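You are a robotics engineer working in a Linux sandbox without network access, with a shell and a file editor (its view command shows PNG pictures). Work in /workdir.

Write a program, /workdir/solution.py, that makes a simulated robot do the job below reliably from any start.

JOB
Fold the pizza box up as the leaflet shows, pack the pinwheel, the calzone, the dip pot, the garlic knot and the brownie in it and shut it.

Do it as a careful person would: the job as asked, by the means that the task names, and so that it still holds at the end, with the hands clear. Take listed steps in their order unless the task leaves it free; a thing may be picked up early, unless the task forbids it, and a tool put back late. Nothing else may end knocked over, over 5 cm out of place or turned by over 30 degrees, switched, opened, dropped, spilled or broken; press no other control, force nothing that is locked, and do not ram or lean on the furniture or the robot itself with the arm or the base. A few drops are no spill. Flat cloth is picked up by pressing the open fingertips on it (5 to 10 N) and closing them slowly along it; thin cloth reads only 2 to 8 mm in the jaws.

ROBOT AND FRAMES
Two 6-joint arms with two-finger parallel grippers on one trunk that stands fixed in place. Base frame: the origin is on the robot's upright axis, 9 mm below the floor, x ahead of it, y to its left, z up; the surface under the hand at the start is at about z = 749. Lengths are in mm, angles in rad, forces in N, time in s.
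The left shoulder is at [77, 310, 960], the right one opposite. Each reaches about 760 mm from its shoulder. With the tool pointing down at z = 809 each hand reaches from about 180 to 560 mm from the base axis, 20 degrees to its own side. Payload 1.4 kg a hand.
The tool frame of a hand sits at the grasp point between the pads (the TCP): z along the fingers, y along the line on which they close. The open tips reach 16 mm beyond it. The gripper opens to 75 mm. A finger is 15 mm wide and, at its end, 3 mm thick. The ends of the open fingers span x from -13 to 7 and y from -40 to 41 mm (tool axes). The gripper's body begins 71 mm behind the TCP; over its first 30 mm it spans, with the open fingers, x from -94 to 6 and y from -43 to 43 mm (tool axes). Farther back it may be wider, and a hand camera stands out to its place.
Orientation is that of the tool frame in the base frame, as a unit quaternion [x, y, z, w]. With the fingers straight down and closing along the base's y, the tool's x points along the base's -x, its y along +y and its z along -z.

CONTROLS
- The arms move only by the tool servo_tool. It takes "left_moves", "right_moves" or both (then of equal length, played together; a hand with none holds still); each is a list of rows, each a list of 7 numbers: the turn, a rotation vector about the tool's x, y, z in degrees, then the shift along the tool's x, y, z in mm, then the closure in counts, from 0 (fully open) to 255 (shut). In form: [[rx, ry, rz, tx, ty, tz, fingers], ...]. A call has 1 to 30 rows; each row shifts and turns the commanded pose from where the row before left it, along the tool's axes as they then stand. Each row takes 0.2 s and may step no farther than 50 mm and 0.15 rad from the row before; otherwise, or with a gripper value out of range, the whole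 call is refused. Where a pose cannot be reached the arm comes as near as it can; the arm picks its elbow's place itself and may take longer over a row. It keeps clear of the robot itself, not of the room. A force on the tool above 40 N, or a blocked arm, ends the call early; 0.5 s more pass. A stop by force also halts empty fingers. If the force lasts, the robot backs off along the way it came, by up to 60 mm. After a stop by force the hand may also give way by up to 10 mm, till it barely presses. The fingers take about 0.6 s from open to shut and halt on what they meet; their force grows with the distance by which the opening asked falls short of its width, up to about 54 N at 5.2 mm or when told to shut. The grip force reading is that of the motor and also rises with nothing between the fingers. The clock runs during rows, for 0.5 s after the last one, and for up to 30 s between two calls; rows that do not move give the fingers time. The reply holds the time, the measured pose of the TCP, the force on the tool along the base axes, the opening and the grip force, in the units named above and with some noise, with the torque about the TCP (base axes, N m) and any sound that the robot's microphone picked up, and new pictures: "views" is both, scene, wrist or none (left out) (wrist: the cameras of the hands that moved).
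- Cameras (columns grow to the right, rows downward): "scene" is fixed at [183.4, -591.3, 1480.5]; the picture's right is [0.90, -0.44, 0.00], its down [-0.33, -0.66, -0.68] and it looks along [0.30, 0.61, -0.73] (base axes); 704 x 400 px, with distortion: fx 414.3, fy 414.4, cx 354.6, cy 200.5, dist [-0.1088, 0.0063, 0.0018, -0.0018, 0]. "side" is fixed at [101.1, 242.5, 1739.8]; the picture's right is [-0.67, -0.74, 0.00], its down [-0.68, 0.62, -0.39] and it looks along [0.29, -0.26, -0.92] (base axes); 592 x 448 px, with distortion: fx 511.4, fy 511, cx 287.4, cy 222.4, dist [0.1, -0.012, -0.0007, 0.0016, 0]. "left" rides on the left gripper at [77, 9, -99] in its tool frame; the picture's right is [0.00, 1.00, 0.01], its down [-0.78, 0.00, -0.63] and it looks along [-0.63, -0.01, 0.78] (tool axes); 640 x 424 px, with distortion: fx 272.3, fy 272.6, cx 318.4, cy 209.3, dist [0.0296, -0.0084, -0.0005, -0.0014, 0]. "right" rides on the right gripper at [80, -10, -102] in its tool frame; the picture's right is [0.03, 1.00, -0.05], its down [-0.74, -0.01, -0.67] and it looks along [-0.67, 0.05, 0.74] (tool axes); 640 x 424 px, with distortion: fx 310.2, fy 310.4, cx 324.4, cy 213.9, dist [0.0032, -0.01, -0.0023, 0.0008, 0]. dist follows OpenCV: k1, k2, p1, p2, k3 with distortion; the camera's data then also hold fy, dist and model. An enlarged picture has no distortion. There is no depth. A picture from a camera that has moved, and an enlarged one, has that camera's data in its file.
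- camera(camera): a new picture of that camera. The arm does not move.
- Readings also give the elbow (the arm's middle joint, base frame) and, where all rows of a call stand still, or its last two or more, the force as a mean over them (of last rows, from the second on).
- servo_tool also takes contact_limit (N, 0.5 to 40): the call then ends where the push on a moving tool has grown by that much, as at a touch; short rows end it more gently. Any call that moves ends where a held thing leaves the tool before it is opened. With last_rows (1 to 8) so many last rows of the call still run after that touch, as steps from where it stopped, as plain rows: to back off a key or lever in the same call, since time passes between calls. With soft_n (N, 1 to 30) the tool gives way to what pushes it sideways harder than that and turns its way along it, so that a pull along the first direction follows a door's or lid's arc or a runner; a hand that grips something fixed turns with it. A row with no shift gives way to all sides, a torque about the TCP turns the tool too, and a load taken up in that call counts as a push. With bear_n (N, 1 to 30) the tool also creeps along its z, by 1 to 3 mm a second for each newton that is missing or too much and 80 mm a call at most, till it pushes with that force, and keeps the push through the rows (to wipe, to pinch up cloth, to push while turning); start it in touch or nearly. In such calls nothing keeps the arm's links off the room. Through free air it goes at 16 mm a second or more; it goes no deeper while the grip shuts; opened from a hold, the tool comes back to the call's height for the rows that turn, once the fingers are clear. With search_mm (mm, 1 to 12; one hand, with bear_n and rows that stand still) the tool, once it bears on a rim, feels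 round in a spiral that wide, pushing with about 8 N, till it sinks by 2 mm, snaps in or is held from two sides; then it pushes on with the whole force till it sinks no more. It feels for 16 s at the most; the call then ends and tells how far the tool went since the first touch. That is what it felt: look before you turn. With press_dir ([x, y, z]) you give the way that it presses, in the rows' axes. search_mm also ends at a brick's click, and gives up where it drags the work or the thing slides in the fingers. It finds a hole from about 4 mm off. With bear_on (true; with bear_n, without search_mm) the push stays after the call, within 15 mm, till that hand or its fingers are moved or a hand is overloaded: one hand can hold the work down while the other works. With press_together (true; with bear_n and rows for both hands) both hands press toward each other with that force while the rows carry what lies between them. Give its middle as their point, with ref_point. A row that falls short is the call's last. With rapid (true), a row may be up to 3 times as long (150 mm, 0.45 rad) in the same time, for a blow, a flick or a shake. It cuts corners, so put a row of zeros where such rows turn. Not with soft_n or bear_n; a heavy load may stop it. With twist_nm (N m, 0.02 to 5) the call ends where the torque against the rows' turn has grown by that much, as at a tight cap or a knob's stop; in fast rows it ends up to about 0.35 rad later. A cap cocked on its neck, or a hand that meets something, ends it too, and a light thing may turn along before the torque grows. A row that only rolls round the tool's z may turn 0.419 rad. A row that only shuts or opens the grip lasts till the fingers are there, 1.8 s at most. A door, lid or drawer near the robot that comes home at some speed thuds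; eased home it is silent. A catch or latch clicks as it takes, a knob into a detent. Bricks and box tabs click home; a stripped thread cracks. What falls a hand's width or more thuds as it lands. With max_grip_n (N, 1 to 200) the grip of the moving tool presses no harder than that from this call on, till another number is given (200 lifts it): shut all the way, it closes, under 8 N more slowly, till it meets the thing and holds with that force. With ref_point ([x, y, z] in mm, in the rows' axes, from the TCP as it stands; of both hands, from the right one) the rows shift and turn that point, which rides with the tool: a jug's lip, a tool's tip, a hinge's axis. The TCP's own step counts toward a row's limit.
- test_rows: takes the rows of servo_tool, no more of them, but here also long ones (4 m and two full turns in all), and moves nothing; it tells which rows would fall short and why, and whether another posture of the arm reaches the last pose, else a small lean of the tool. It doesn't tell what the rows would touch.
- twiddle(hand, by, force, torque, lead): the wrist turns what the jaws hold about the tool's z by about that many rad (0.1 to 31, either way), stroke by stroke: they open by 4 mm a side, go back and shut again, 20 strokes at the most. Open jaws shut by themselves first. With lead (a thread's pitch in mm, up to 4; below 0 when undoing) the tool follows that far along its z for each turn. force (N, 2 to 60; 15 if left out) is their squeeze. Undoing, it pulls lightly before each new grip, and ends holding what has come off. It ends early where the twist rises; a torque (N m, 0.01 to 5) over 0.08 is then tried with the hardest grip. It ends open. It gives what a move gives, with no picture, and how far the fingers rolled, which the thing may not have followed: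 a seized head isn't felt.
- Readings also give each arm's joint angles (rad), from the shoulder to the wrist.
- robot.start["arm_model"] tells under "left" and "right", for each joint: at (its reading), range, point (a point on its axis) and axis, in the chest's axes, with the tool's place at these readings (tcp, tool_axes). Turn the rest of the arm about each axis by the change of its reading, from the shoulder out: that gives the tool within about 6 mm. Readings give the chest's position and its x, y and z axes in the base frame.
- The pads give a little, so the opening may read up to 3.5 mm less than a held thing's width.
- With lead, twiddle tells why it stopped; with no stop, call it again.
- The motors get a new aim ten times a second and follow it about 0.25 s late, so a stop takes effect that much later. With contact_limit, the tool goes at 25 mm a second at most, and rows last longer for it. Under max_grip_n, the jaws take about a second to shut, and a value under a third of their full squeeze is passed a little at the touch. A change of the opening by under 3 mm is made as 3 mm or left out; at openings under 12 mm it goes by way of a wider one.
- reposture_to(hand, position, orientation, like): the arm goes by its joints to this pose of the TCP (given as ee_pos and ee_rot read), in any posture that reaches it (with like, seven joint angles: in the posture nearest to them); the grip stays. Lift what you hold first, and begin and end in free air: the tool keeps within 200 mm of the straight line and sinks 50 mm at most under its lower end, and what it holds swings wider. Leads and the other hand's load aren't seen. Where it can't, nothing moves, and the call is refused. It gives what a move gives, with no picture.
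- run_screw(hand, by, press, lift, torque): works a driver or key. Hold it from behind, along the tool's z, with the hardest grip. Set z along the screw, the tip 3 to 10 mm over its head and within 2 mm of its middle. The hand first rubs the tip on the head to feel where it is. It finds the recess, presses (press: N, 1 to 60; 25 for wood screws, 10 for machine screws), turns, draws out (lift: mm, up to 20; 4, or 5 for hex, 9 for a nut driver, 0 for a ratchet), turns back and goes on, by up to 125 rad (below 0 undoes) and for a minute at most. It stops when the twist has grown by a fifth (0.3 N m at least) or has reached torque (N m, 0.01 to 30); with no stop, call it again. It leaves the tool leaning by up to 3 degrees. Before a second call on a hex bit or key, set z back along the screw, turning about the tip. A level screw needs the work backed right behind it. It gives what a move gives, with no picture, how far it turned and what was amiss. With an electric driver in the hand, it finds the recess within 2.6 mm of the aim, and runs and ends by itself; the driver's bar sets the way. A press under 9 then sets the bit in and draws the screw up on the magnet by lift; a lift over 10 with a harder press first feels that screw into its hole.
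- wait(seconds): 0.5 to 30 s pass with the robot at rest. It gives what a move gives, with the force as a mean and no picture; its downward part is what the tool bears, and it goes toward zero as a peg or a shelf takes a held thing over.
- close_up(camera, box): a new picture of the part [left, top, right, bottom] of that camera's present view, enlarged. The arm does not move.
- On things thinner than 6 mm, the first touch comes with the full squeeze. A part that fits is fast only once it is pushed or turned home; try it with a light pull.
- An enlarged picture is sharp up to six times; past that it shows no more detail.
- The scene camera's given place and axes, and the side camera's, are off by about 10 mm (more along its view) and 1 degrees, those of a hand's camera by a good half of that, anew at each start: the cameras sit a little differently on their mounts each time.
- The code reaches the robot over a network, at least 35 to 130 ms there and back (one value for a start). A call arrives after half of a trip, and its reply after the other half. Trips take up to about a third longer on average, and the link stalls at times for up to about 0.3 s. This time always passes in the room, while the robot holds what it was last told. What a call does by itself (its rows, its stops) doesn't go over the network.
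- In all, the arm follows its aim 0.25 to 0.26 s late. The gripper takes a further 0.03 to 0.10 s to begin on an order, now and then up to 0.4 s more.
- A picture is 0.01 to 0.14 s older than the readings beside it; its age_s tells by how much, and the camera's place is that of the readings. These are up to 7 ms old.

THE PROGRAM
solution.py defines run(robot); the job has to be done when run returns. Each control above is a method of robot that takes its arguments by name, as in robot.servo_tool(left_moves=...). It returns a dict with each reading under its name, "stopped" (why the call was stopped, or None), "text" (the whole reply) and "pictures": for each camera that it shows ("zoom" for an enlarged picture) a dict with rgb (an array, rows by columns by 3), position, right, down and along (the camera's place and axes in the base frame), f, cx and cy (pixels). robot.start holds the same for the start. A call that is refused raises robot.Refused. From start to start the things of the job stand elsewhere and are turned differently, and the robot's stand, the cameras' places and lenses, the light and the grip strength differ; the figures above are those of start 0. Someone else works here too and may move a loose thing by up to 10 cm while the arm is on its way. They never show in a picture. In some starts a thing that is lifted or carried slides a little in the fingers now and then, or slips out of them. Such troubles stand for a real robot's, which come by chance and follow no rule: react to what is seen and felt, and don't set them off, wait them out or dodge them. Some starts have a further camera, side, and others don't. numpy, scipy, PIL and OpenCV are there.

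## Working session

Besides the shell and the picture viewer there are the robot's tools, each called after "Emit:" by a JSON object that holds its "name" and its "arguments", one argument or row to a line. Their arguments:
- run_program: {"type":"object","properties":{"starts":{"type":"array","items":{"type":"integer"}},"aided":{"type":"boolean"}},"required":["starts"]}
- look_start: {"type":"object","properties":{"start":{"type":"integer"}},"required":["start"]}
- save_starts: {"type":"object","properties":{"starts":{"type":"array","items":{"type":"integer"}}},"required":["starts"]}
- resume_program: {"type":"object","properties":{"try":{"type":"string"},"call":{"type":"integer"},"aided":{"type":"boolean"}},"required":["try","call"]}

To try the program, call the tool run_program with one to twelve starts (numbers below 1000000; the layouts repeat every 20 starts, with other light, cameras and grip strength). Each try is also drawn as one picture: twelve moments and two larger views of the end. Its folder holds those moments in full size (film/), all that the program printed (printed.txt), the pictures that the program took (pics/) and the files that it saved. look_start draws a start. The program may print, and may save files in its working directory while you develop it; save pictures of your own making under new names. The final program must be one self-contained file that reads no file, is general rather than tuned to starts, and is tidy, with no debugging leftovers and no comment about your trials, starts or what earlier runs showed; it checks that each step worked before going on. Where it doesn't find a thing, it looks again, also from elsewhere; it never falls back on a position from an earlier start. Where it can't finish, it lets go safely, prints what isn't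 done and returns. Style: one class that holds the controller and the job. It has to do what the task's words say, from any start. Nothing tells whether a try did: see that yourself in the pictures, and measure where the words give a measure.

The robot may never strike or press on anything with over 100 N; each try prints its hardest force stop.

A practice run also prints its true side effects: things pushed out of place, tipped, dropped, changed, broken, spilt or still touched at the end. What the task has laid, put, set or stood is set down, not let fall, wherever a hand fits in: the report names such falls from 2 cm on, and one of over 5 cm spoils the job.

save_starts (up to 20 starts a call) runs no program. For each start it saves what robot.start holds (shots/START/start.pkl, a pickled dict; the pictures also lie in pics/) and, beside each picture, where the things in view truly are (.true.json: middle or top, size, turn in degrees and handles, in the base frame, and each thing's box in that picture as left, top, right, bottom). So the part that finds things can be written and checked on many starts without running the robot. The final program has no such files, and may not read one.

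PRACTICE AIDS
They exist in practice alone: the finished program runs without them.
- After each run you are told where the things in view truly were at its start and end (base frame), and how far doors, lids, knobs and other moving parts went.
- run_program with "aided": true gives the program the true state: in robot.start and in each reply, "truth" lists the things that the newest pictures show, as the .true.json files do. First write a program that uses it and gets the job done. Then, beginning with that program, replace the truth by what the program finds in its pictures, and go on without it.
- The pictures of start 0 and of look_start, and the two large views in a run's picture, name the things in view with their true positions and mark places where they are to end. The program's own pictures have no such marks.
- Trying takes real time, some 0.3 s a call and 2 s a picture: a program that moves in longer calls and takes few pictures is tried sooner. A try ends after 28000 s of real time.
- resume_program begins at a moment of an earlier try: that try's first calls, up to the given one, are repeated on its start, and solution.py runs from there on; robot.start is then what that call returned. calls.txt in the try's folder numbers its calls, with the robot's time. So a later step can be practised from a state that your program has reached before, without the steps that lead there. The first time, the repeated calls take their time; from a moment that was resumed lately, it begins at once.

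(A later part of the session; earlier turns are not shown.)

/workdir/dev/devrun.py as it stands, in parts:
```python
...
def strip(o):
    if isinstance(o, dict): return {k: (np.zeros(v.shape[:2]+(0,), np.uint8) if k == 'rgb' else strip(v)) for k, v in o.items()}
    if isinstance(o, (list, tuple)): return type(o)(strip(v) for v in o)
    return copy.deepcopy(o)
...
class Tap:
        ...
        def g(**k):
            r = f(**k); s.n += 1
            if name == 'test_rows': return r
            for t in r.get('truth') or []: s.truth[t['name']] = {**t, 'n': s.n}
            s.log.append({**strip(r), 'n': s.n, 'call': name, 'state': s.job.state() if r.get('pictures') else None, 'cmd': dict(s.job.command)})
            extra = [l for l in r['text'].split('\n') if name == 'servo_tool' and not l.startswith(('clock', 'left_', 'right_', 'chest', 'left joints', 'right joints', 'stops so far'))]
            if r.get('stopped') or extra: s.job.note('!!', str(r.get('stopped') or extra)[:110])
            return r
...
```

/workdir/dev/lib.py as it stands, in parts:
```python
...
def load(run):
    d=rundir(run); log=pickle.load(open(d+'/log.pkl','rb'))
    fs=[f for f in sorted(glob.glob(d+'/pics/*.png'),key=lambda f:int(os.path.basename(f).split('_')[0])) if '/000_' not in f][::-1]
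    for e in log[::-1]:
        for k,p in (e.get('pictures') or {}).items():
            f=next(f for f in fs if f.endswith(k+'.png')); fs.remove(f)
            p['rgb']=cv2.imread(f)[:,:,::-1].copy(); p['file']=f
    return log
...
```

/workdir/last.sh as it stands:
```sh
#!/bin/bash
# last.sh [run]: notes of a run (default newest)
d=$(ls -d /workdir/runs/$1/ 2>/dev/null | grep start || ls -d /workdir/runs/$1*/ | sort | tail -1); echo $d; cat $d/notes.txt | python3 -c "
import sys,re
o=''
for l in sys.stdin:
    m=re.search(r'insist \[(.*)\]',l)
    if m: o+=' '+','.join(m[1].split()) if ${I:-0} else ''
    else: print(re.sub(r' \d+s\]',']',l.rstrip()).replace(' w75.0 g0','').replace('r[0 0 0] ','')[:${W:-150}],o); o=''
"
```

Emit:
{"name": "run_program", "arguments": {
  "starts": [3,6,10,11,12,13,15,19],
  "aided": true
}}

```text
start 3: the program ran to its end; ended at 1421 s after 1473 calls; force stops 0; side effects: none; picture: runs/059_start3/film.png
truly, at the start (base frame, mm): pizza box middle [312.0, -59.0, 732.0], turned 7.0 degrees; pinwheel middle [555.0, -39.0, 744.0], turned 19.0 degrees; pizza box inside top [312.0, -58.0, 734.0], turned 7.0 degrees; calzone middle [555.0, 29.0, 746.0], turned 27.0 degrees; dip pot middle [585.0, 98.0, 745.0], turned -81.0 degrees; garlic knot middle [532.0, -184.0, 747.0], turned 153.0 degrees; brownie middle [556.0, -121.0, 745.0], turned 123.0 degrees; pizza box wall top middle [333.0, -214.0, 732.0], turned to -0.0 degrees (shut 90.0, open 0.0); pizza box inner wall middle [336.0, -242.0, 732.0], turned to 0.0 degrees (shut 90.0, open 0.0); pizza box front wall middle [329.0, -186.0, 732.0], turned to -0.0 degrees (shut 90.0, open 0.0); pizza box left front ear middle [208.0, -202.0, 732.0],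 turned to -0.0 degrees (shut 90.0, open 0.0); pizza box right front ear middle [450.0, -170.0, 732.0], turned to -0.0 degrees (shut 90.0, open 0.0); pizza box lid flap middle [265.0, 304.0, 732.0], turned to 0.0 degrees (shut 90.0, open 0.0); pizza box left side middle [191.0, -75.0, 732.0], turned to 0.0 degrees (shut 90.0, open 0.0); pizza box right side middle [434.0, -44.0, 732.0], turned to 0.0 degrees (shut 90.0, open 0.0); pizza box right lid wing middle [391.0, 206.0, 732.0], turned to 0.0 degrees (shut 90.0, open 0.0)
truly, at the end (base frame, mm): pizza box middle [347.0, -196.0, 732.0], turned -4.0 degrees; pinwheel middle [408.0, -148.0, 743.0], turned -38.0 degrees; pizza box inside top [347.0, -194.0, 734.0], turned -4.0 degrees; calzone middle [315.0, -144.0, 745.0], turned 59.0 degrees; dip pot middle [396.0, -255.0, 744.0], turned 169.0 degrees; garlic knot middle [296.0, -250.0, 746.0], turned -82.0 degrees; brownie middle [356.0, -204.0, 744.0], turned 30.0 degrees; pizza box wall top middle [341.0, -294.0, 784.0], turned to 81.8 degrees (shut 90.0, open 0.0); pizza box left front ear middle [273.0, -290.0, 758.0], turned to 89.6 degrees (shut 90.0, open 0.0); pizza box inner wall middle [341.0, -291.0, 759.0], turned to 97.3 degrees (shut 90.0, open 0.0); pizza box front wall middle [340.0, -298.0, 758.0], turned to 89.5 degrees (shut 90.0, open 0.0); pizza box lid flap middle [341.0, -287.0, 759.0], turned to 87.6 degrees (shut 90.0, open 0.0); pizza box left back ear middle [285.0, -94.0, 758.0], turned to 89.5 degrees (shut 90.0, open 0.0); pizza box back wall middle [353.0, -94.0, 758.0], turned to 88.5 degrees (shut 90.0, open 0.0); pizza box lid middle [347.0, -190.0, 782.0], turned to 92.3 degrees (shut 90.0, open 0.0); pizza box left lid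 wing middle [255.0, -187.0, 762.0], turned to 89.2 degrees (shut 90.0, open 0.0)
truly, parts that move: pizza box wall top turns from 90 (shut) to 0 (open) degrees: -0 at the start, -0.1 to 97.7 on the way, 81.8 at the end; pizza box inner wall turns from 90 (shut) to 0 (open) degrees: 0 at the start, -0.1 to 105.2 on the way, 97.3 at the end; pizza box front wall turns from 90 (shut) to 0 (open) degrees: -0 at the start, -0.5 to 90.8 on the way, 89.5 at the end; pizza box left front ear turns from 90 (shut) to 0 (open) degrees: -0 at the start, -18.2 to 158.6 on the way, 89.6 at the end; pizza box right front ear turns from 90 (shut) to 0 (open) degrees: -0 at the start, -26 to 148.3 on the way, 89.6 at the end; pizza box lid flap turns from 90 (shut) to 0 (open) degrees: 0 at the start, -19.3 to 121.9 on the way, 87.6 at the end; pizza box left side turns from 90 (shut) to 0 (open) degrees: 0 at the start, 0 to 142.6 on the way, 89.3 at the end; pizza box right side turns from 90 (shut) to 0 (open) degrees: 0 at the start, 0 to 145.5 on the way, 88.8 at the end

start 6: the program ran to its end; ended at 704 s after 643 calls; force stops 2, the hardest at 40 N; side effects: none; picture: runs/059_start6/film.png
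truly, at the start (base frame, mm): pizza box middle [322.0, -16.0, 748.0], turned 9.0 degrees; pinwheel middle [603.0, -59.0, 760.0], turned -176.0 degrees; pizza box inside top [322.0, -14.0, 749.0], turned 9.0 degrees; calzone middle [522.0, 191.0, 762.0], turned 177.0 degrees; dip pot middle [556.0, 117.0, 761.0], turned -125.0 degrees; garlic knot middle [558.0, 48.0, 762.0], turned -120.0 degrees; brownie middle [524.0, 278.0, 761.0], turned -74.0 degrees; pizza box lid middle [281.0, 230.0, 748.0], turned to 0.0 degrees (shut 90.0, open 0.0); pizza box right lid wing middle [391.0, 252.0, 748.0], turned to 0.0 degrees (shut 90.0, open 0.0); pizza box back wall middle [301.0, 110.0, 748.0], turned to -0.0 degrees (shut 90.0, open 0.0); pizza box lid flap middle [261.0, 346.0, 748.0], turned to 0.0 degrees (shut 90.0, open 0.0); pizza box right back ear middle [421.0, 129.0, 748.0], turned to 0.0 degrees (shut 90.0, open 0.0); pizza box left lid wing middle [170.0, 215.0, 748.0], turned to 0.0 degrees (shut 90.0, open 0.0); pizza box left front ear middle [222.0, -162.0, 748.0], turned to -0.0 degrees (shut 90.0, open 0.0); pizza box left side middle [201.0, -36.0, 748.0], turned to 0.0 degrees (shut 90.0, open 0.0); pizza box front wall middle [343.0, -141.0, 748.0], turned to -0.0 degrees (shut 90.0, open 0.0)
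truly, at the end (base frame, mm): pizza box middle [409.0, -118.0, 748.0], turned 19.0 degrees; pinwheel middle [603.0, -59.0, 760.0], turned -176.0 degrees; pizza box inside top [409.0, -117.0, 750.0], turned 19.0 degrees; calzone middle [522.0, 191.0, 762.0], turned 177.0 degrees; dip pot middle [556.0, 117.0, 761.0], turned -125.0 degrees; garlic knot middle [558.0, 48.0, 762.0], turned -120.0 degrees; brownie middle [524.0, 278.0, 761.0], turned -74.0 degrees; pizza box left side middle [317.0, -150.0, 774.0], turned to 88.4 degrees (shut 90.0, open 0.0); pizza box left front ear middle [378.0, -237.0, 775.0], turned to 82.4 degrees (shut 90.0, open 0.0); pizza box left back ear middle [309.0, -40.0, 774.0], turned to 72.9 degrees (shut 90.0, open 0.0); pizza box lid middle [329.0, 118.0, 748.0], turned to -0.0 degrees (shut 90.0, open 0.0); pizza box left lid wing middle [221.0, 85.0, 748.0], turned to 0.0 degrees (shut 90.0, open 0.0); pizza box back wall middle [368.0, 2.0, 748.0], turned to 0.1 degrees (shut 90.0, open 0.0); pizza box right back ear middle [443.0, 0.0, 775.0], turned to 84.3 degrees (shut 90.0, open 0.0); pizza box lid flap middle [291.0, 229.0, 748.0], turned to 0.0 degrees (shut 90.0, open 0.0); pizza box front wall middle [451.0, -239.0, 748.0], turned to -0.2 degrees (shut 90.0, open 0.0)
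truly, parts that move: pizza box lid turns from 90 (shut) to 0 (open) degrees: 0 at the start, 0 to 0.1 on the way, -0 at the end; pizza box right lid wing turns from 90 (shut) to 0 (open) degrees: 0 at the start, 0 to 0 on the way, 0 at the end; pizza box back wall turns from 90 (shut) to 0 (open) degrees: -0 at the start, -0.4 to 0.4 on the way, 0.1 at the end; pizza box lid flap turns from 90 (shut) to 0 (open) degrees: 0 at the start, 0 to 0 on the way, 0 at the end; pizza box right back ear turns from 90 (shut) to 0 (open) degrees: 0 at the start, -24.4 to 151.9 on the way, 84.3 at the end; pizza box left lid wing turns from 90 (shut) to 0 (open) degrees: 0 at the start, 0 to 0 on the way, 0 at the end; pizza box left front ear turns from 90 (shut) to 0 (open) degrees: -0 at the start, -70.9 to 156.4 on the way, 82.4 at the end; pizza box left side turns from 90 (shut) to 0 (open) degrees: 0 at the start, 0 to 158.6 on the way, 88.4 at the end

start 10: the program ran to its end; ended at 1193 s after 1122 calls; force stops 2, the hardest at 56 N; side effects: none; picture: runs/059_start10/film.png
truly, at the start (base frame, mm): pizza box middle [437.0, -101.0, 738.0], turned 6.0 degrees; pinwheel middle [641.0, 40.0, 749.0], turned 118.0 degrees; pizza box inside top [437.0, -99.0, 739.0], turned 6.0 degrees; calzone middle [637.0, 119.0, 751.0], turned -124.0 degrees; dip pot middle [636.0, -41.0, 751.0], turned 35.0 degrees; garlic knot middle [662.0, -129.0, 751.0], turned 130.0 degrees; brownie middle [594.0, 212.0, 750.0], turned -63.0 degrees; pizza box left lid wing middle [297.0, 138.0, 738.0], turned to 0.0 degrees (shut 90.0, open 0.0); pizza box left side middle [315.0, -115.0, 738.0], turned to 0.0 degrees (shut 90.0, open 0.0); pizza box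 left front ear middle [330.0, -241.0, 738.0], turned to -0.0 degrees (shut 90.0, open 0.0); pizza box lid middle [409.0, 147.0, 738.0], turned to 0.0 degrees (shut 90.0, open 0.0); pizza box left back ear middle [302.0, 11.0, 738.0], turned to 0.0 degrees (shut 90.0, open 0.0); pizza box lid flap middle [396.0, 263.0, 738.0], turned to 0.0 degrees (shut 90.0, open 0.0); pizza box back wall middle [423.0, 25.0, 738.0], turned to -0.0 degrees (shut 90.0, open 0.0); pizza box front wall middle [451.0, -228.0, 738.0], turned to -0.0 degrees (shut 90.0, open 0.0); pizza box wall top middle [454.0, -256.0, 738.0], turned to -0.0 degrees (shut 90.0, open 0.0)
truly, at the end (base frame, mm): pizza box middle [510.0, -177.0, 738.0], turned 15.0 degrees; pinwheel middle [540.0, -116.0, 749.0], turned 154.0 degrees; pizza box inside top [510.0, -175.0, 739.0], turned 15.0 degrees; calzone middle [670.0, 83.0, 751.0], turned -96.0 degrees; dip pot middle [658.0, -39.0, 751.0], turned 39.0 degrees; garlic knot middle [689.0, -125.0, 751.0], turned 134.0 degrees; brownie middle [598.0, 210.0, 750.0], turned -60.0 degrees; baking tray middle [652.0, 57.0, 740.0], turned -78.0 degrees; pizza box right lid wing middle [542.0, 64.0, 825.0], turned to 89.5 degrees (shut 90.0, open 0.0); box leaflet middle [801.0, 102.0, 869.0], turned -80.0 degrees; pizza box lid middle [451.0, 47.0, 806.0], turned to 7.8 degrees (shut 90.0, open 0.0); pizza box lid flap middle [429.0, 129.0, 876.0], turned to 55.8 degrees (shut 90.0, open 0.0); pizza box right back ear middle [551.0, -61.0, 764.0], turned to 82.3 degrees (shut 90.0, open 0.0); pizza box back wall middle [478.0, -56.0, 747.0], turned to 22.6 degrees (shut 90.0, open 0.0); pizza box left lid wing middle [363.0, 16.0, 825.0], turned to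 88.0 degrees (shut 90.0, open 0.0); pizza box right side middle [604.0, -152.0, 763.0], turned to 88.9 degrees (shut 90.0, open 0.0)
truly, parts that move: pizza box left lid wing turns from 90 (shut) to 0 (open) degrees: 0 at the start, 0 to 152.9 on the way, 88 at the end; pizza box left side turns from 90 (shut) to 0 (open) degrees: 0 at the start, 0 to 135.9 on the way, 88.9 at the end; pizza box left front ear turns from 90 (shut) to 0 (open) degrees: -0 at the start, -2.9 to 147.9 on the way, 89.6 at the end; pizza box lid turns from 90 (shut) to 0 (open) degrees: 0 at the start, -2.7 to 25.3 on the way, 7.8 at the end; pizza box left back ear turns from 90 (shut) to 0 (open) degrees: 0 at the start, -2.8 to 146.9 on the way, 83.5 at the end; pizza box lid flap turns from 90 (shut) to 0 (open) degrees: 0 at the start, -19.7 to 98.3 on the way, 55.8 at the end; pizza box back wall turns from 90 (shut) to 0 (open) degrees: -0 at the start, -1.1 to 33.9 on the way, 22.6 at the end; pizza box front wall turns from 90 (shut) to 0 (open) degrees: -0 at the start, -0.3 to 90.6 on the way, 89.5 at the end

start 11: the program ran to its end; ended at 1404 s after 1396 calls; force stops 0; side effects: none; picture: runs/059_start11/film.png
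truly, at the start (base frame, mm): pizza box middle [371.0, -123.0, 739.0], turned -12.0 degrees; pinwheel middle [600.0, -138.0, 752.0], turned -144.0 degrees; pizza box inside top [371.0, -122.0, 741.0], turned -12.0 degrees; calzone middle [628.0, -80.0, 752.0], turned -29.0 degrees; dip pot middle [645.0, -12.0, 753.0], turned -134.0 degrees; garlic knot middle [596.0, -296.0, 754.0], turned -2.0 degrees; brownie middle [611.0, -204.0, 752.0], turned 30.0 degrees; pizza box front wall middle [344.0, -248.0, 739.0], turned to -0.0 degrees (shut 90.0, open 0.0); pizza box wall top middle [338.0, -276.0, 739.0], turned to -0.0 degrees (shut 90.0, open 0.0); pizza box inner wall middle [332.0, -304.0, 739.0], turned to 0.0 degrees (shut 90.0, open 0.0); pizza box left front ear middle [224.0, -222.0, 739.0], turned to -0.0 degrees (shut 90.0, open 0.0); pizza box right front ear middle [463.0, -274.0, 739.0], turned to -0.0 degrees (shut 90.0, open 0.0); pizza box left side middle [251.0, -98.0, 739.0], turned to 0.0 degrees (shut 90.0, open 0.0); pizza box lid flap middle [448.0, 235.0, 739.0], turned to 0.0 degrees (shut 90.0, open 0.0); pizza box right side middle [490.0, -149.0, 739.0], turned to 0.0 degrees (shut 90.0, open 0.0); pizza box back wall middle [398.0, 1.0, 739.0], turned to -0.0 degrees (shut 90.0, open 0.0)
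truly, at the end (base frame, mm): pizza box middle [332.0, -177.0, 739.0], turned 0.0 degrees; pinwheel middle [392.0, -123.0, 751.0], turned -177.0 degrees; pizza box inside top [332.0, -175.0, 741.0], turned 0.0 degrees; calzone middle [287.0, -122.0, 751.0], turned -58.0 degrees; dip pot middle [376.0, -220.0, 752.0], turned 98.0 degrees; garlic knot middle [286.0, -231.0, 753.0], turned -81.0 degrees; brownie middle [342.0, -165.0, 751.0], turned -11.0 degrees; pizza box wall top middle [332.0, -275.0, 791.0], turned to 84.0 degrees (shut 90.0, open 0.0); pizza box lid middle [332.0, -172.0, 787.0], turned to 91.7 degrees (shut 90.0, open 0.0); pizza box left front ear middle [264.0, -275.0, 765.0], turned to 89.6 degrees (shut 90.0, open 0.0); pizza box left lid wing middle [240.0, -174.0, 767.0], turned to 89.5 degrees (shut 90.0, open 0.0); pizza box left side middle [235.0, -177.0, 765.0], turned to 89.4 degrees (shut 90.0, open 0.0); pizza box inner wall middle [332.0, -272.0, 766.0], turned to 95.2 degrees (shut 90.0, open 0.0); pizza box lid flap middle [332.0, -268.0, 763.0], turned to 88.5 degrees (shut 90.0, open 0.0); pizza box front wall middle [332.0, -279.0, 765.0], turned to 89.5 degrees (shut 90.0, open 0.0); pizza box right front ear middle [399.0, -275.0, 765.0], turned to 89.6 degrees (shut 90.0, open 0.0)
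truly, parts that move: pizza box front wall turns from 90 (shut) to 0 (open) degrees: -0 at the start, -0.1 to 90.6 on the way, 89.5 at the end; pizza box wall top turns from 90 (shut) to 0 (open) degrees: -0 at the start, -0.1 to 98.4 on the way, 84 at the end; pizza box inner wall turns from 90 (shut) to 0 (open) degrees: 0 at the start, 0 to 106.2 on the way, 95.2 at the end; pizza box left front ear turns from 90 (shut) to 0 (open) degrees: -0 at the start, -55.1 to 160.8 on the way, 89.6 at the end; pizza box right front ear turns from 90 (shut) to 0 (open) degrees: -0 at the start, -19.7 to 157.7 on the way, 89.6 at the end; pizza box left side turns from 90 (shut) to 0 (open) degrees: 0 at the start, 0 to 153.7 on the way, 89.4 at the end; pizza box lid flap turns from 90 (shut) to 0 (open) degrees: 0 at the start, -19.7 to 117.1 on the way, 88.5 at the end; pizza box right side turns from 90 (shut) to 0 (open) degrees: 0 at the start, 0 to 143.2 on the way, 89 at the end

start 12: the program ran to its end; ended at 786 s after 797 calls; force stops 1, the hardest at 40 N; side effects: none; picture: runs/059_start12/film.png
truly, at the start (base frame, mm): pizza box middle [275.0, -63.0, 745.0], turned -4.0 degrees; pinwheel middle [514.0, -85.0, 756.0], turned -29.0 degrees; pizza box inside top [276.0, -61.0, 746.0], turned -4.0 degrees; calzone middle [533.0, -18.0, 758.0], turned 150.0 degrees; dip pot middle [464.0, -151.0, 757.0], turned -106.0 degrees; garlic knot middle [445.0, -217.0, 758.0], turned 126.0 degrees; brownie middle [545.0, 72.0, 757.0], turned -62.0 degrees; pizza box back wall middle [285.0, 64.0, 745.0], turned to -0.0 degrees (shut 90.0, open 0.0); pizza box left back ear middle [164.0, 73.0, 745.0], turned to 0.0 degrees (shut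 90.0, open 0.0); pizza box lid middle [295.0, 186.0, 745.0], turned to 0.0 degrees (shut 90.0, open 0.0); pizza box wall top middle [263.0, -218.0, 745.0], turned to -0.0 degrees (shut 90.0, open 0.0); pizza box inner wall middle [261.0, -247.0, 745.0], turned to 0.0 degrees (shut 90.0, open 0.0); pizza box front wall middle [266.0, -189.0, 745.0], turned to -0.0 degrees (shut 90.0, open 0.0); pizza box right back ear middle [407.0, 54.0, 745.0], turned to 0.0 degrees (shut 90.0, open 0.0); pizza box right front ear middle [387.0, -199.0, 745.0], turned to -0.0 degrees (shut 90.0, open 0.0); pizza box left lid wing middle [183.0, 198.0, 745.0], turned to 0.0 degrees (shut 90.0, open 0.0)
truly, at the end (base frame, mm): pizza box middle [380.0, 109.0, 745.0], turned -16.0 degrees; pinwheel middle [514.0, -85.0, 756.0], turned -29.0 degrees; pizza box inside top [381.0, 110.0, 746.0], turned -16.0 degrees; calzone middle [533.0, -18.0, 758.0], turned 150.0 degrees; dip pot middle [464.0, -151.0, 757.0], turned -106.0 degrees; garlic knot middle [445.0, -218.0, 758.0], turned 126.0 degrees; brownie middle [571.0, 88.0, 757.0], turned -61.0 degrees; pizza box left back ear middle [342.0, 224.0, 771.0], turned to 86.1 degrees (shut 90.0, open 0.0); pizza box inner wall middle [350.0, 6.0, 796.0], turned to 65.0 degrees (shut 90.0, open 0.0); pizza box wall top middle [343.0, -18.0, 788.0], turned to 52.8 degrees (shut 90.0, open 0.0); pizza box right front ear middle [417.0, -6.0, 770.0], turned to 87.3 degrees (shut 90.0, open 0.0); pizza box right side middle [473.0, 81.0, 770.0], turned to 89.9 degrees (shut 90.0, open 0.0); pizza box left lid wing middle [344.0, 383.0, 745.0], turned to 0.5 degrees (shut 90.0, open 0.0); pizza box left side middle [287.0, 136.0, 770.0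], turned to 87.8 degrees (shut 90.0, open 0.0); pizza box front wall middle [347.0, -4.0, 765.0], turned to 51.7 degrees (shut 90.0, open 0.0); pizza box back wall middle [416.0, 231.0, 745.0], turned to 0.1 degrees (shut 90.0, open 0.0)
truly, parts that move: pizza box back wall turns from 90 (shut) to 0 (open) degrees: -0 at the start, -1.6 to 0.5 on the way, 0.1 at the end; pizza box left back ear turns from 90 (shut) to 0 (open) degrees: 0 at the start, -26.4 to 156.5 on the way, 86.1 at the end; pizza box lid turns from 90 (shut) to 0 (open) degrees: 0 at the start, -0.1 to 0.1 on the way, 0 at the end; pizza box wall top turns from 90 (shut) to 0 (open) degrees: -0 at the start, -0.1 to 97.6 on the way, 52.8 at the end; pizza box inner wall turns from 90 (shut) to 0 (open) degrees: 0 at the start, -0.1 to 121.6 on the way, 65 at the end; pizza box front wall turns from 90 (shut) to 0 (open) degrees: -0 at the start, -0.1 to 90.7 on the way, 51.7 at the end; pizza box right back ear turns from 90 (shut) to 0 (open) degrees: 0 at the start, -72.5 to 151.8 on the way, 85.2 at the end; pizza box right front ear turns from 90 (shut) to 0 (open) degrees: -0 at the start, -72.6 to 148.3 on the way, 87.3 at the end

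start 13: the program ran to its end; ended at 1357 s after 1361 calls; force stops 0; side effects: none; picture: runs/059_start13/film.png
truly, at the start (base frame, mm): pizza box middle [389.0, 25.0, 745.0], turned 9.0 degrees; pinwheel middle [646.0, -25.0, 757.0], turned -138.0 degrees; pizza box inside top [389.0, 27.0, 746.0], turned 9.0 degrees; calzone middle [580.0, 199.0, 758.0], turned 164.0 degrees; dip pot middle [587.0, 104.0, 758.0], turned -101.0 degrees; garlic knot middle [633.0, 52.0, 759.0], turned -48.0 degrees; brownie middle [560.0, 283.0, 757.0], turned 170.0 degrees; pizza box lid flap middle [331.0, 387.0, 745.0], turned to 0.0 degrees (shut 90.0, open 0.0); pizza box lid middle [350.0, 271.0, 745.0], turned to 0.0 degrees (shut 90.0, open 0.0); pizza box left lid wing middle [238.0, 257.0, 745.0], turned to 0.0 degrees (shut 90.0, open 0.0); pizza box inner wall middle [418.0, -157.0, 745.0], turned to 0.0 degrees (shut 90.0, open 0.0); pizza box right lid wing middle [460.0, 292.0, 745.0], turned to 0.0 degrees (shut 90.0, open 0.0); pizza box wall top middle [414.0, -129.0, 745.0], turned to -0.0 degrees (shut 90.0, open 0.0); dinner fork middle [591.0, -695.0, 716.0], turned 13.0 degrees; pizza box left front ear middle [289.0, -120.0, 745.0], turned to -0.0 degrees (shut 90.0, open 0.0); pizza box front wall middle [409.0, -101.0, 745.0], turned to -0.0 degrees (shut 90.0, open 0.0)
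truly, at the end (base frame, mm): pizza box middle [375.0, -118.0, 745.0], turned 8.0 degrees; pinwheel middle [436.0, -160.0, 756.0], turned -180.0 degrees; pizza box inside top [374.0, -116.0, 746.0], turned 8.0 degrees; calzone middle [321.0, -73.0, 757.0], turned 83.0 degrees; dip pot middle [422.0, -74.0, 757.0], turned -79.0 degrees; garlic knot middle [324.0, -154.0, 758.0], turned -85.0 degrees; brownie middle [372.0, -115.0, 756.0], turned 38.0 degrees; pizza box wall top middle [388.0, -215.0, 796.0], turned to 82.0 degrees (shut 90.0, open 0.0); pizza box left front ear middle [321.0, -224.0, 770.0], turned to 89.6 degrees (shut 90.0, open 0.0); pizza box left lid wing middle [283.0, -126.0, 772.0], turned to 89.2 degrees (shut 90.0, open 0.0); pizza box left side middle [279.0, -131.0, 770.0], turned to 89.6 degrees (shut 90.0, open 0.0); pizza box lid middle [374.0, -111.0, 792.0], turned to 94.3 degrees (shut 90.0, open 0.0); pizza box inner wall middle [388.0, -211.0, 771.0], turned to 97.1 degrees (shut 90.0, open 0.0); pizza box front wall middle [389.0, -218.0, 770.0], turned to 89.5 degrees (shut 90.0, open 0.0); pizza box lid flap middle [387.0, -207.0, 768.0], turned to 85.5 degrees (shut 90.0, open 0.0); pizza box right front ear middle [455.0, -206.0, 770.0], turned to 89.6 degrees (shut 90.0, open 0.0)
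truly, parts that move: pizza box lid flap turns from 90 (shut) to 0 (open) degrees: 0 at the start, -17.6 to 125.9 on the way, 85.5 at the end; pizza box lid turns from 90 (shut) to 0 (open) degrees: 0 at the start, -2.1 to 94.3 on the way, 94.3 at the end; pizza box left lid wing turns from 90 (shut) to 0 (open) degrees: 0 at the start, 0 to 154 on the way, 89.2 at the end; pizza box inner wall turns from 90 (shut) to 0 (open) degrees: 0 at the start, 0 to 109.9 on the way, 97.1 at the end; pizza box right lid wing turns from 90 (shut) to 0 (open) degrees: 0 at the start, -0.1 to 154.6 on the way, 89.5 at the end; pizza box wall top turns from 90 (shut) to 0 (open) degrees: -0 at the start, -0.1 to 98.5 on the way, 82 at the end; pizza box left front ear turns from 90 (shut) to 0 (open) degrees: -0 at the start, -4.2 to 153.4 on the way, 89.6 at the end; pizza box front wall turns from 90 (shut) to 0 (open) degrees: -0 at the start, -0 to 90.6 on the way, 89.5 at the end

start 15: the program ran to its end; ended at 797 s after 775 calls; force stops 1, the hardest at 40 N; side effects: none; picture: runs/059_start15/film.png
truly, at the start (base frame, mm): pizza box middle [303.0, -4.0, 740.0], turned -21.0 degrees; pinwheel middle [545.0, -19.0, 752.0], turned 53.0 degrees; pizza box inside top [304.0, -2.0, 742.0], turned -21.0 degrees; calzone middle [557.0, 51.0, 755.0], turned -141.0 degrees; dip pot middle [584.0, 169.0, 754.0], turned 148.0 degrees; garlic knot middle [546.0, -86.0, 755.0], turned 139.0 degrees; brownie middle [505.0, -160.0, 753.0], turned -36.0 degrees; pizza box right front ear middle [370.0, -167.0, 740.0], turned to -0.0 degrees (shut 90.0, open 0.0); pizza box lid middle [394.0, 228.0, 740.0], turned to 0.0 degrees (shut 90.0, open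 0.0); pizza box back wall middle [350.0, 115.0, 740.0], turned to -0.0 degrees (shut 90.0, open 0.0); pizza box left lid wing middle [291.0, 273.0, 740.0], turned to 0.0 degrees (shut 90.0, open 0.0); pizza box left back ear middle [236.0, 159.0, 740.0], turned to 0.0 degrees (shut 90.0, open 0.0); pizza box wall top middle [246.0, -149.0, 740.0], turned to -0.0 degrees (shut 90.0, open 0.0); pizza box front wall middle [257.0, -122.0, 740.0], turned to -0.0 degrees (shut 90.0, open 0.0); pizza box inner wall middle [236.0, -175.0, 740.0], turned to 0.0 degrees (shut 90.0, open 0.0); pizza box right lid wing middle [500.0, 191.0, 740.0], turned to 0.0 degrees (shut 90.0, open 0.0)
truly, at the end (base frame, mm): pizza box middle [398.0, 128.0, 740.0], turned -12.0 degrees; pinwheel middle [545.0, -19.0, 752.0], turned 53.0 degrees; pizza box inside top [398.0, 130.0, 742.0], turned -12.0 degrees; calzone middle [557.0, 51.0, 755.0], turned -141.0 degrees; dip pot middle [597.0, 141.0, 754.0], turned 148.0 degrees; garlic knot middle [546.0, -86.0, 755.0], turned 139.0 degrees; brownie middle [505.0, -160.0, 753.0], turned -36.0 degrees; pizza box inner wall middle [376.0, 24.0, 791.0], turned to 65.7 degrees (shut 90.0, open 0.0); pizza box wall top middle [370.0, -1.0, 784.0], turned to 53.5 degrees (shut 90.0, open 0.0); pizza box left back ear middle [352.0, 239.0, 766.0], turned to 88.2 degrees (shut 90.0, open 0.0); pizza box left front ear middle [311.0, 45.0, 766.0], turned to 87.2 degrees (shut 90.0, open 0.0); pizza box front wall middle [373.0, 13.0, 760.0], turned to 51.9 degrees (shut 90.0, open 0.0); pizza box left lid wing middle [341.0, 399.0, 740.0], turned to 0.4 degrees (shut 90.0, open 0.0); pizza box right front ear middle [443.0, 17.0, 766.0], turned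 to 87.3 degrees (shut 90.0, open 0.0); pizza box left side middle [304.0, 149.0, 766.0], turned to 89.8 degrees (shut 90.0, open 0.0); pizza box back wall middle [425.0, 253.0, 740.0], turned to -0.1 degrees (shut 90.0, open 0.0)
truly, parts that move: pizza box right front ear turns from 90 (shut) to 0 (open) degrees: -0 at the start, -53.7 to 155.9 on the way, 87.3 at the end; pizza box lid turns from 90 (shut) to 0 (open) degrees: 0 at the start, -0.2 to 0 on the way, 0 at the end; pizza box back wall turns from 90 (shut) to 0 (open) degrees: -0 at the start, -2.1 to 0.8 on the way, -0.1 at the end; pizza box left lid wing turns from 90 (shut) to 0 (open) degrees: 0 at the start, 0 to 0.4 on the way, 0.4 at the end; pizza box left back ear turns from 90 (shut) to 0 (open) degrees: 0 at the start, -69 to 152.5 on the way, 88.2 at the end; pizza box wall top turns from 90 (shut) to 0 (open) degrees: -0 at the start, -0 to 97.5 on the way, 53.5 at the end; pizza box front wall turns from 90 (shut) to 0 (open) degrees: -0 at the start, -0 to 90.6 on the way, 51.9 at the end; pizza box inner wall turns from 90 (shut) to 0 (open) degrees: 0 at the start, -0.1 to 122.6 on the way, 65.7 at the end

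start 19: the program ran to its end; ended at 1642 s after 1528 calls; force stops 1, the hardest at 40 N; side effects: none; picture: runs/059_start19/film.png
truly, at the start (base frame, mm): pizza box middle [330.0, -159.0, 748.0], turned 6.0 degrees; pinwheel middle [543.0, -196.0, 761.0], turned 123.0 degrees; pizza box inside top [330.0, -157.0, 750.0], turned 6.0 degrees; calzone middle [538.0, 80.0, 762.0], turned -42.0 degrees; dip pot middle [509.0, -31.0, 762.0], turned -71.0 degrees; garlic knot middle [511.0, -106.0, 762.0], turned -92.0 degrees; brownie middle [510.0, 176.0, 763.0], turned 97.0 degrees; pizza box front wall middle [343.0, -285.0, 748.0], turned to -0.0 degrees (shut 90.0, open 0.0); pizza box right side middle [452.0, -147.0, 748.0], turned to 0.0 degrees (shut 90.0, open 0.0); pizza box wall top middle [346.0, -314.0, 748.0], turned to -0.0 degrees (shut 90.0, open 0.0); pizza box right front ear middle [464.0, -274.0, 748.0], turned to -0.0 degrees (shut 90.0, open 0.0); pizza box left side middle [209.0, -171.0, 748.0], turned to 0.0 degrees (shut 90.0, open 0.0); pizza box back wall middle [318.0, -32.0, 748.0], turned to -0.0 degrees (shut 90.0, open 0.0); pizza box inner wall middle [348.0, -342.0, 748.0], turned to 0.0 degrees (shut 90.0, open 0.0); pizza box left front ear middle [221.0, -298.0, 748.0], turned to -0.0 degrees (shut 90.0, open 0.0); pizza box right back ear middle [439.0, -21.0, 748.0], turned to 0.0 degrees (shut 90.0, open 0.0)
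truly, at the end (base frame, mm): pizza box middle [353.0, -193.0, 748.0], turned 7.0 degrees; pinwheel middle [295.0, -144.0, 760.0], turned -167.0 degrees; pizza box inside top [353.0, -192.0, 750.0], turned 7.0 degrees; calzone middle [394.0, -136.0, 761.0], turned -69.0 degrees; dip pot middle [304.0, -242.0, 761.0], turned -34.0 degrees; garlic knot middle [414.0, -242.0, 762.0], turned 124.0 degrees; brownie middle [508.0, 187.0, 765.0], turned 95.0 degrees; pizza box right lid wing middle [417.0, 38.0, 839.0], turned to 89.7 degrees (shut 90.0, open 0.0); pizza box lid flap middle [315.0, 116.0, 893.0], turned to 56.4 degrees (shut 90.0, open 0.0); baking tray middle [531.0, -10.0, 751.0], turned -87.0 degrees; pizza box lid middle [325.0, 35.0, 821.0], turned to 9.0 degrees (shut 90.0, open 0.0); box leaflet middle [698.0, 13.0, 879.0], turned -86.0 degrees; pizza box right back ear middle [409.0, -87.0, 774.0], turned to 89.4 degrees (shut 90.0, open 0.0); pizza box left lid wing middle [234.0, 16.0, 839.0], turned to 88.9 degrees (shut 90.0, open 0.0); pizza box back wall middle [338.0, -69.0, 759.0], turned to 23.5 degrees (shut 90.0, open 0.0); pizza box left front ear middle [298.0, -299.0, 774.0], turned to 89.6 degrees (shut 90.0, open 0.0)
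truly, parts that move: pizza box front wall turns from 90 (shut) to 0 (open) degrees: -0 at the start, -0.3 to 90.6 on the way, 89.5 at the end; pizza box right side turns from 90 (shut) to 0 (open) degrees: 0 at the start, 0 to 143.3 on the way, 88.9 at the end; pizza box wall top turns from 90 (shut) to 0 (open) degrees: -0 at the start, -0.1 to 98.4 on the way, 82.6 at the end; pizza box right front ear turns from 90 (shut) to 0 (open) degrees: -0 at the start, -20 to 150.7 on the way, 89.6 at the end; pizza box left side turns from 90 (shut) to 0 (open) degrees: 0 at the start, 0 to 158.3 on the way, 89.2 at the end; pizza box back wall turns from 90 (shut) to 0 (open) degrees: -0 at the start, -1.5 to 35.1 on the way, 23.5 at the end; pizza box inner wall turns from 90 (shut) to 0 (open) degrees: 0 at the start, -0.1 to 105.5 on the way, 96.5 at the end; pizza box left front ear turns from 90 (shut) to 0 (open) degrees: -0 at the start, -69.9 to 162.9 on the way, 89.6 at the end
```

```bash
cd /workdir; for s in 3 6 10 11 12 13 15 19; do echo "== $s"; grep -E "AGAIN|TROUBLE|SHORT|Error|Trouble|real" runs/059_start$s/notes.txt | cut -c1-120 | sed 's/ [0-9]*s\]/]/' | head -14; done
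```

```text
== 3
[136] AGAIN far side 17.9 7.32
[288] AGAIN near side 4.13 10.0
[636] AGAIN near front ear 82.1 158.9
[1473] real 2636.4 cpu 104.3
== 6
[243] TROUBLE stopped in row 6 (right hand): the force on the tool passed its limit at 40 N (the readings are from 
[259] AGAIN near side 4.70 10.0
[294] AGAIN near side 7.10 20.0
[309] TROUBLE stopped in row 7 (left hand): the force on the tool passed its limit at 40 N (the readings are from a
[327] AGAIN near side 8.60 30.0
[415] AGAIN near side 83.4 152.5
[643] AGAIN near front ear 82.4 158.5
[643]     if s.robot.troubles > LIMIT: raise RuntimeError('too many troubles')
RuntimeError: too many troubles
[643] real 1212.9 cpu 32.6
== 10
[134] AGAIN near side 0.00 10.0
[169] AGAIN near side 2.20 20.0
[196] TROUBLE stopped in row 2 (right hand): the force on the tool passed its limit at 56 N (the readings are from 
[249] TROUBLE stopped in row 13 (left hand): the force on the tool passed its limit at 40 N (the readings are from 
[265] AGAIN near side 59.8 147
[380] AGAIN far side 13.3 10.0
[1122] TROUBLE the calzone has slipped from the fingers
[1122]     if s.robot.troubles > LIMIT: raise RuntimeError('too many troubles')
RuntimeError: too many troubles
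[1122] real 2236.0 cpu 66.8
== 11
[318] AGAIN near side 81.6 154.7
[628] AGAIN far front ear 82.7 158.2
[1396] real 2609.5 cpu 91.7
== 12
[124] TROUBLE stopped in row 5 (right hand): the force on the tool passed its limit at 40 N (the readings are from 
[140] AGAIN far side 12.3 10.0
[797]     raise Trouble("the front wall does not lock")
<run_path>.Trouble: the front wall does not lock
[797] real 1422.2 cpu 47.7
== 13
[199] AGAIN near side 60.6 147
[1097] TROUBLE the dip pot has been moved
[1361] real 2473.8 cpu 97.0
== 15
[114] TROUBLE stopped in row 6 (left hand): the force on the tool passed its limit at 40 N (the readings are from a
[117] SHORT left hand would fall short: row 6, 7, 8 (row 6: the arm would meet the other arm; short by 11.0 mm and 
[118] SHORT left hand would fall short: row 7 (row 7: the arm would meet the other arm; short by 16.0 mm and 0.0 ra
[132] AGAIN far side 8.80 10.0
[347] AGAIN near side 83.0 153.0
[512] AGAIN near back ear 81.1 160.1
[775]     raise Trouble("the front wall does not lock")
<run_path>.Trouble: the front wall does not lock
[775] real 1476.9 cpu 34.2
== 19
[168] TROUBLE stopped in row 6 (left hand): the force on the tool passed its limit at 40 N (the readings are from a
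[184] AGAIN far side 4.00 10.0
[280] AGAIN far side 22.2 147
[405] AGAIN near side 4.00 10.0
[530] AGAIN near side 82.1 154.1
[1476] TROUBLE the brownie has slipped from the fingers
[1528] TROUBLE the brownie has slipped from the fingers
[1528]     if s.robot.troubles > LIMIT: raise RuntimeError('too many troubles')
RuntimeError: too many troubles
[1528] real 2881.6 cpu 116.3
```

```bash
cd /workdir && cat > dev/pin.py <<'EOF'
import sys,re,glob
for d in sorted(glob.glob(f'/workdir/runs/{sys.argv[1]}*')):
    o=[]; L=open(d+'/notes.txt').read().split('\n')
    for i,l in enumerate(L):
        if 'ear' in l.split(): break
        m=re.match(r'\[(\d+) \d+s\] ([LR]) w([\d.]+) g(-?\d+)',l)
        if m and float(m[3])>12:
            n=re.search(r'w([\d.]+) g(-?\d+) \| (.*)',L[i+1]); k=re.search(r'\| (.*)',L[i+2])
            o.append('%s%s w%.0f g%s>'%(m[2],m[1],float(m[3]),m[4])+('w%.0f g%s %s>%s'%(float(n[1]),n[2],n[3][:6].strip(),k[1][:6].strip() if k else 'STOP') if n else 'STOP'))
        if 'TROUBLE' in l: o.append('T'+l[1:4])
    print(d[-7:],' ; '.join(o))
EOF
python3 dev/pin.py 059; W=110 ./last.sh 059_start10 | sed -n '/^\[134/,/^\[265/p' | cut -c1-100
```

```text
start10 R112 w58 g16>STOP ; R122 w57 g17>STOP ; R147 w57 g16>STOP ; R157 w57 g17>w19 g0 ns=2>X=439 ; R182 w57 g16>w31 g0 ns=8>STOP ; R192 w54 g17>w46 g17 ns=55>STOP ; T196 ; T249 ; R358 w69 g17>w53 g0 fs=4>STOP ; R368 w68 g17>w32 g0 fs=13>STOP ; R393 w48 g17>w34 g15 fs=64>fs=29
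start11 R112 w64 g16>w52 g0 fs=15>fs=11 ; R122 w63 g16>w45 g7 fs=59>fs=28 ; R235 w62 g16>w56 g8 ns=33>ns=11 ; R245 w60 g16>w45 g14 ns=60>ns=28
start12 L112 w66 g17>w59 g5 fs=33>fs=11 ; L122 w61 g17>STOP ; T124 ; L153 w59 g16>w41 g12 fs=61>fs=27 ; L299 w67 g16>w61 g8 ns=36>ns=12 ; L309 w63 g16>w49 g5 ns=64>ns=29
start13 L114 w60 g19>w0 g0 ns=8 X>STOP ; L124 w58 g18>w46 g19 ns=55>ns=23 ; L296 w65 g20>w47 g0 fs=7>STOP ; L306 w60 g20>w44 g17 fs=54>fs=23
start15 R112 w64 g16>STOP ; T114 ; R145 w64 g17>w46 g18 fs=55>fs=24 ; L260 w60 g17>w55 g5 ns=31>ns=10 ; L270 w58 g16>w46 g16 ns=58>ns=26
start19 R156 w67 g18>w37 g0 fs=2>STOP ; R166 w68 g19>STOP ; T168 ; R197 w47 g20>w38 g12 fs=35>fs=12 ; R207 w47 g19>w32 g16 fs=66>fs=31 ; R383 w53 g18>STOP ; R393 w54 g18>w16 g0 ns=4>STOP ; R418 w53 g18>w47 g18 ns=30>ns=9 ; R428 w52 g18>w46 g18 ns=56>ns=24
_start3 L114 w64 g19>w46 g0 fs=3>STOP ; L124 w64 g19>w43 g12 fs=46>fs=18 ; L149 w46 g17>w37 g10 fs=70>fs=33 ; R264 w56 g17>STOP ; R274 w57 g19>w14 g0 ns=4 X>STOP ; R301 w58 g19>w30 g0 ns=7 X>STOP ; R311 w55 g18>w46 g18 ns=54>ns=22
_start6 R114 w66 g19>w44 g0 fs=7>STOP ; R124 w64 g19>w39 g15 fs=54>fs=24 ; R241 w62 g19>STOP ; T243 ; R272 w54 g19>w0 g32 ns=6>X=383 ; R282 w56 g20>STOP ; R307 w60 g19>STOP ; T309 ; R340 w60 g19>w43 g16 ns=57>ns=25
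[134] seen | 
[134] AGAIN near side 0.00 10.0 
[134] margins [-69.4, 11.4] 
[141] L [0 92 8] e[0 4 1] w74.9 g0 | 
[143] R [-125 -82 2] e[-6 -2 -1] r[0 1 -1] w74.9 g0 | 
[145] R [-124 -82 2] e[-8 -2 -1] r[-1 2 -1] w74.9 g0 | 
[147] R w57.2 g16 | 
[149] R [-98 -81 5] e[12 -1 -13] r[0 -2 1] w5.4 g0 | 
[151] R [-127 -83 72] e[-7 -3 -1] r[0 2 0] w74.9 g0 | 
[153] R [-126 -84 2] e[-7 -4 -1] r[-1 1 -1] w74.9 g0 | 
[155] R [-125 -84 2] e[-9 -4 0] r[-2 2 -1] w74.9 g0 | Y=-103 
[157] R w57.2 g17 | 
[159] R [-99 -85 13] e[4 -5 -14] r[-1 -1 1] w18.7 g0 | ns=2 
[161] R [-129 -84 72] e[-9 -4 -1] r[0 2 0] w74.9 g0 | X=439 
[163] L [5 86 96] e[5 -2 2] r[-1 -1 0] w74.9 g0 | 
[169] seen | 
[169] AGAIN near side 2.20 20.0 
[169] margins [-69.6, 11.1] 
[176] L [1 93 8] e[1 5 1] r[1 0 0] w74.9 g0 | 
[178] R [-127 -84 2] e[-7 -4 -1] r[0 1 0] w74.9 g0 | 
[180] R [-126 -83 2] e[-9 -3 -1] r[-2 2 0] w74.5 g0 | 
[182] R w57.2 g16 | 
[184] R [-113 -84 11] e[-4 -4 -7] r[-1 1 0] w31.3 g0 | ns=8 
[186] R [-127 -83 72] e[-8 -3 -2] r[0 2 0] w74.9 g0 | 
[188] R [-127 -84 3] e[-8 -4 -1] r[0 1 -1] w74.9 g0 | 
[190] R [-126 -83 2] e[-9 -3 0] r[-2 2 -1] w74.9 g0 | 
[192] R w54.0 g17 | 
[194] R [-114 -85 25] e[-11 -5 -2] r[-2 2 0] w45.7 g17 | ns=55 
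[196] !! stopped in row 2 (right hand): the force on the tool passed its limit at 56 N (the readings
[196] TROUBLE stopped in row 2 (right hand): the force on the tool passed its limit at 56 N (the rea
[212] seen | ns=24 X=444 
[212] first near side 23.5 147 
[212] margins [29.7, 29.7] 
[219] L [0 74 4] e[0 6 -3] r[1 0 0] w74.9 g0 | 
[221] R [-105 -50 12] e[-5 1 -1] r[0 1 0] w74.9 g0 | 
[241] R [-42 -51 38] e[-1 -1 -1] r[-1 3 0] w74.9 g2 | ns=117 
[249] !! stopped in row 13 (left hand): the force on the tool passed its limit at 40 N (the readings
[249] TROUBLE stopped in row 13 (left hand): the force on the tool passed its limit at 40 N (the rea
[265] seen | ns=60 X=462 Y=-98 YAW=10 
```

```bash
cd /workdir && cat > dev/fo.py <<'EOF'
import sys,glob,pickle,numpy as np,re
for d in sorted(glob.glob(f'/workdir/runs/{sys.argv[1]}*')):
    log=pickle.load(open(d+'/log.pkl','rb')); N=[(int(m[1]),m[2]) for m in re.finditer(r'\[(\d+) \d+s\] (?:first|AGAIN|MARK) ([a-z ]+ [-\d.]* ?\d*)',open(d+'/notes.txt').read())]
    o={}
    for e in log:
        if e['call']!='servo_tool': continue
        k=([x for x in N if x[0]<e['n']] or [(0,'cal')])[-1]
        for h in ('left','right'):
            f=np.array(e[h+'_contact_force'])
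            if np.linalg.norm(f)>max(float(sys.argv[2]),np.linalg.norm(o.get((k,h),0))): o[k,h]=f
    print(d[-7:],'; '.join('%d %s %s %s'%(*k,h[0],np.int32(f)) for (k,h),f in o.items()))
EOF
python3 dev/fo.py 059 29; for s in 13:150,200 19:215,281; do I=1 W=90 ./last.sh 059_start${s%:*} | awk -v r=${s#*:} 'BEGIN{split(r,a,",")} {n=substr($1,2)+0} n>=a[1]&&n<=a[2]' | cut -c1-230; done
```

```text
start10 
start11 
start12 97 far side -0.00 0 r [-5 -1 32]; 165 far side 26.9 147 r [-4 -3 31]; 323 near side 28.8 147 r [-3 -1 28]
start13 
start15 
start19 
_start3 161 far side 32.7 147 r [-3 -2 30]; 222 near side -0.59 0 r [-11   0  27]
_start6 
[167] R [-45 -53 38] e[-3 -3 -1] r[-3 4 0] w75.0 g1 | ns=112 X=394  7,1,1,0 8,1,3,0 8,2,4,0 4,2,1,1 -2,2,1,1 -4,2,1,1 -1,1,1,1 4,2,2,1 5,2,2,1 4,2,1,2
[189] R [-31 -63 16] e[-3 -13 -11] r[-9 5 0] | ns=105 X=408 Y=35 YAW=17  22,5,10,0 27,10,20,0 29,10,15,2 27,12,14,3 16,15,12,6 10,16,11,7 9,17,11,7 8,18,10,7 8,17,10,7 7,19,11,7 9,17,11,7
[191] R [-78 -51 95] e[2 -1 -3] | ns=61 
[193] L [6 65 94] e[6 -3 0] r[-1 -1 0] | 
[199] seen | 
[199] AGAIN near side 60.6 147 
[199] margins [27.7, 27.7] 
[219] seen | 
[219] first far side 31.8 147 
[219] margins [-36.9, 25.5] 
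[228] L [-8 67 5] e[-8 -1 -2] r[0 1 -1] w74.7 g0 | 
[230] R [107 -50 21] e[11 0 4] r[0 -2 0] | fs=11 
[248] R [36 -53 37] e[-7 -2 -2] r[-1 8 0] | fs=22  -2,1,-1,0 11,3,2,0 13,0,0,0 15,-1,1,0 9,0,1,0 5,1,3,0 4,1,2,0 5,1,3,0 7,2,2,0
[270] R [-22 -60 17] e[-50 -10 -10] r[-4 18 -1] w74.9 g0 |  45,9,9,0 35,6,12,0 48,8,7,0 46,8,8,0 49,9,10,0 48,9,10,0 49,10,10,0 49,9,9,0 51,10,9,0 58,11,9,0 50,10,10,0
[272] R [84 -48 99] e[3 2 1] r[0 -1 0] | 
[274] L [3 64 95] e[3 -5 1] r[-1 -1 0] | 
[280] seen | 
[280] AGAIN far side 22.2 147 
[280] margins [-36.9, 22.0] 
```

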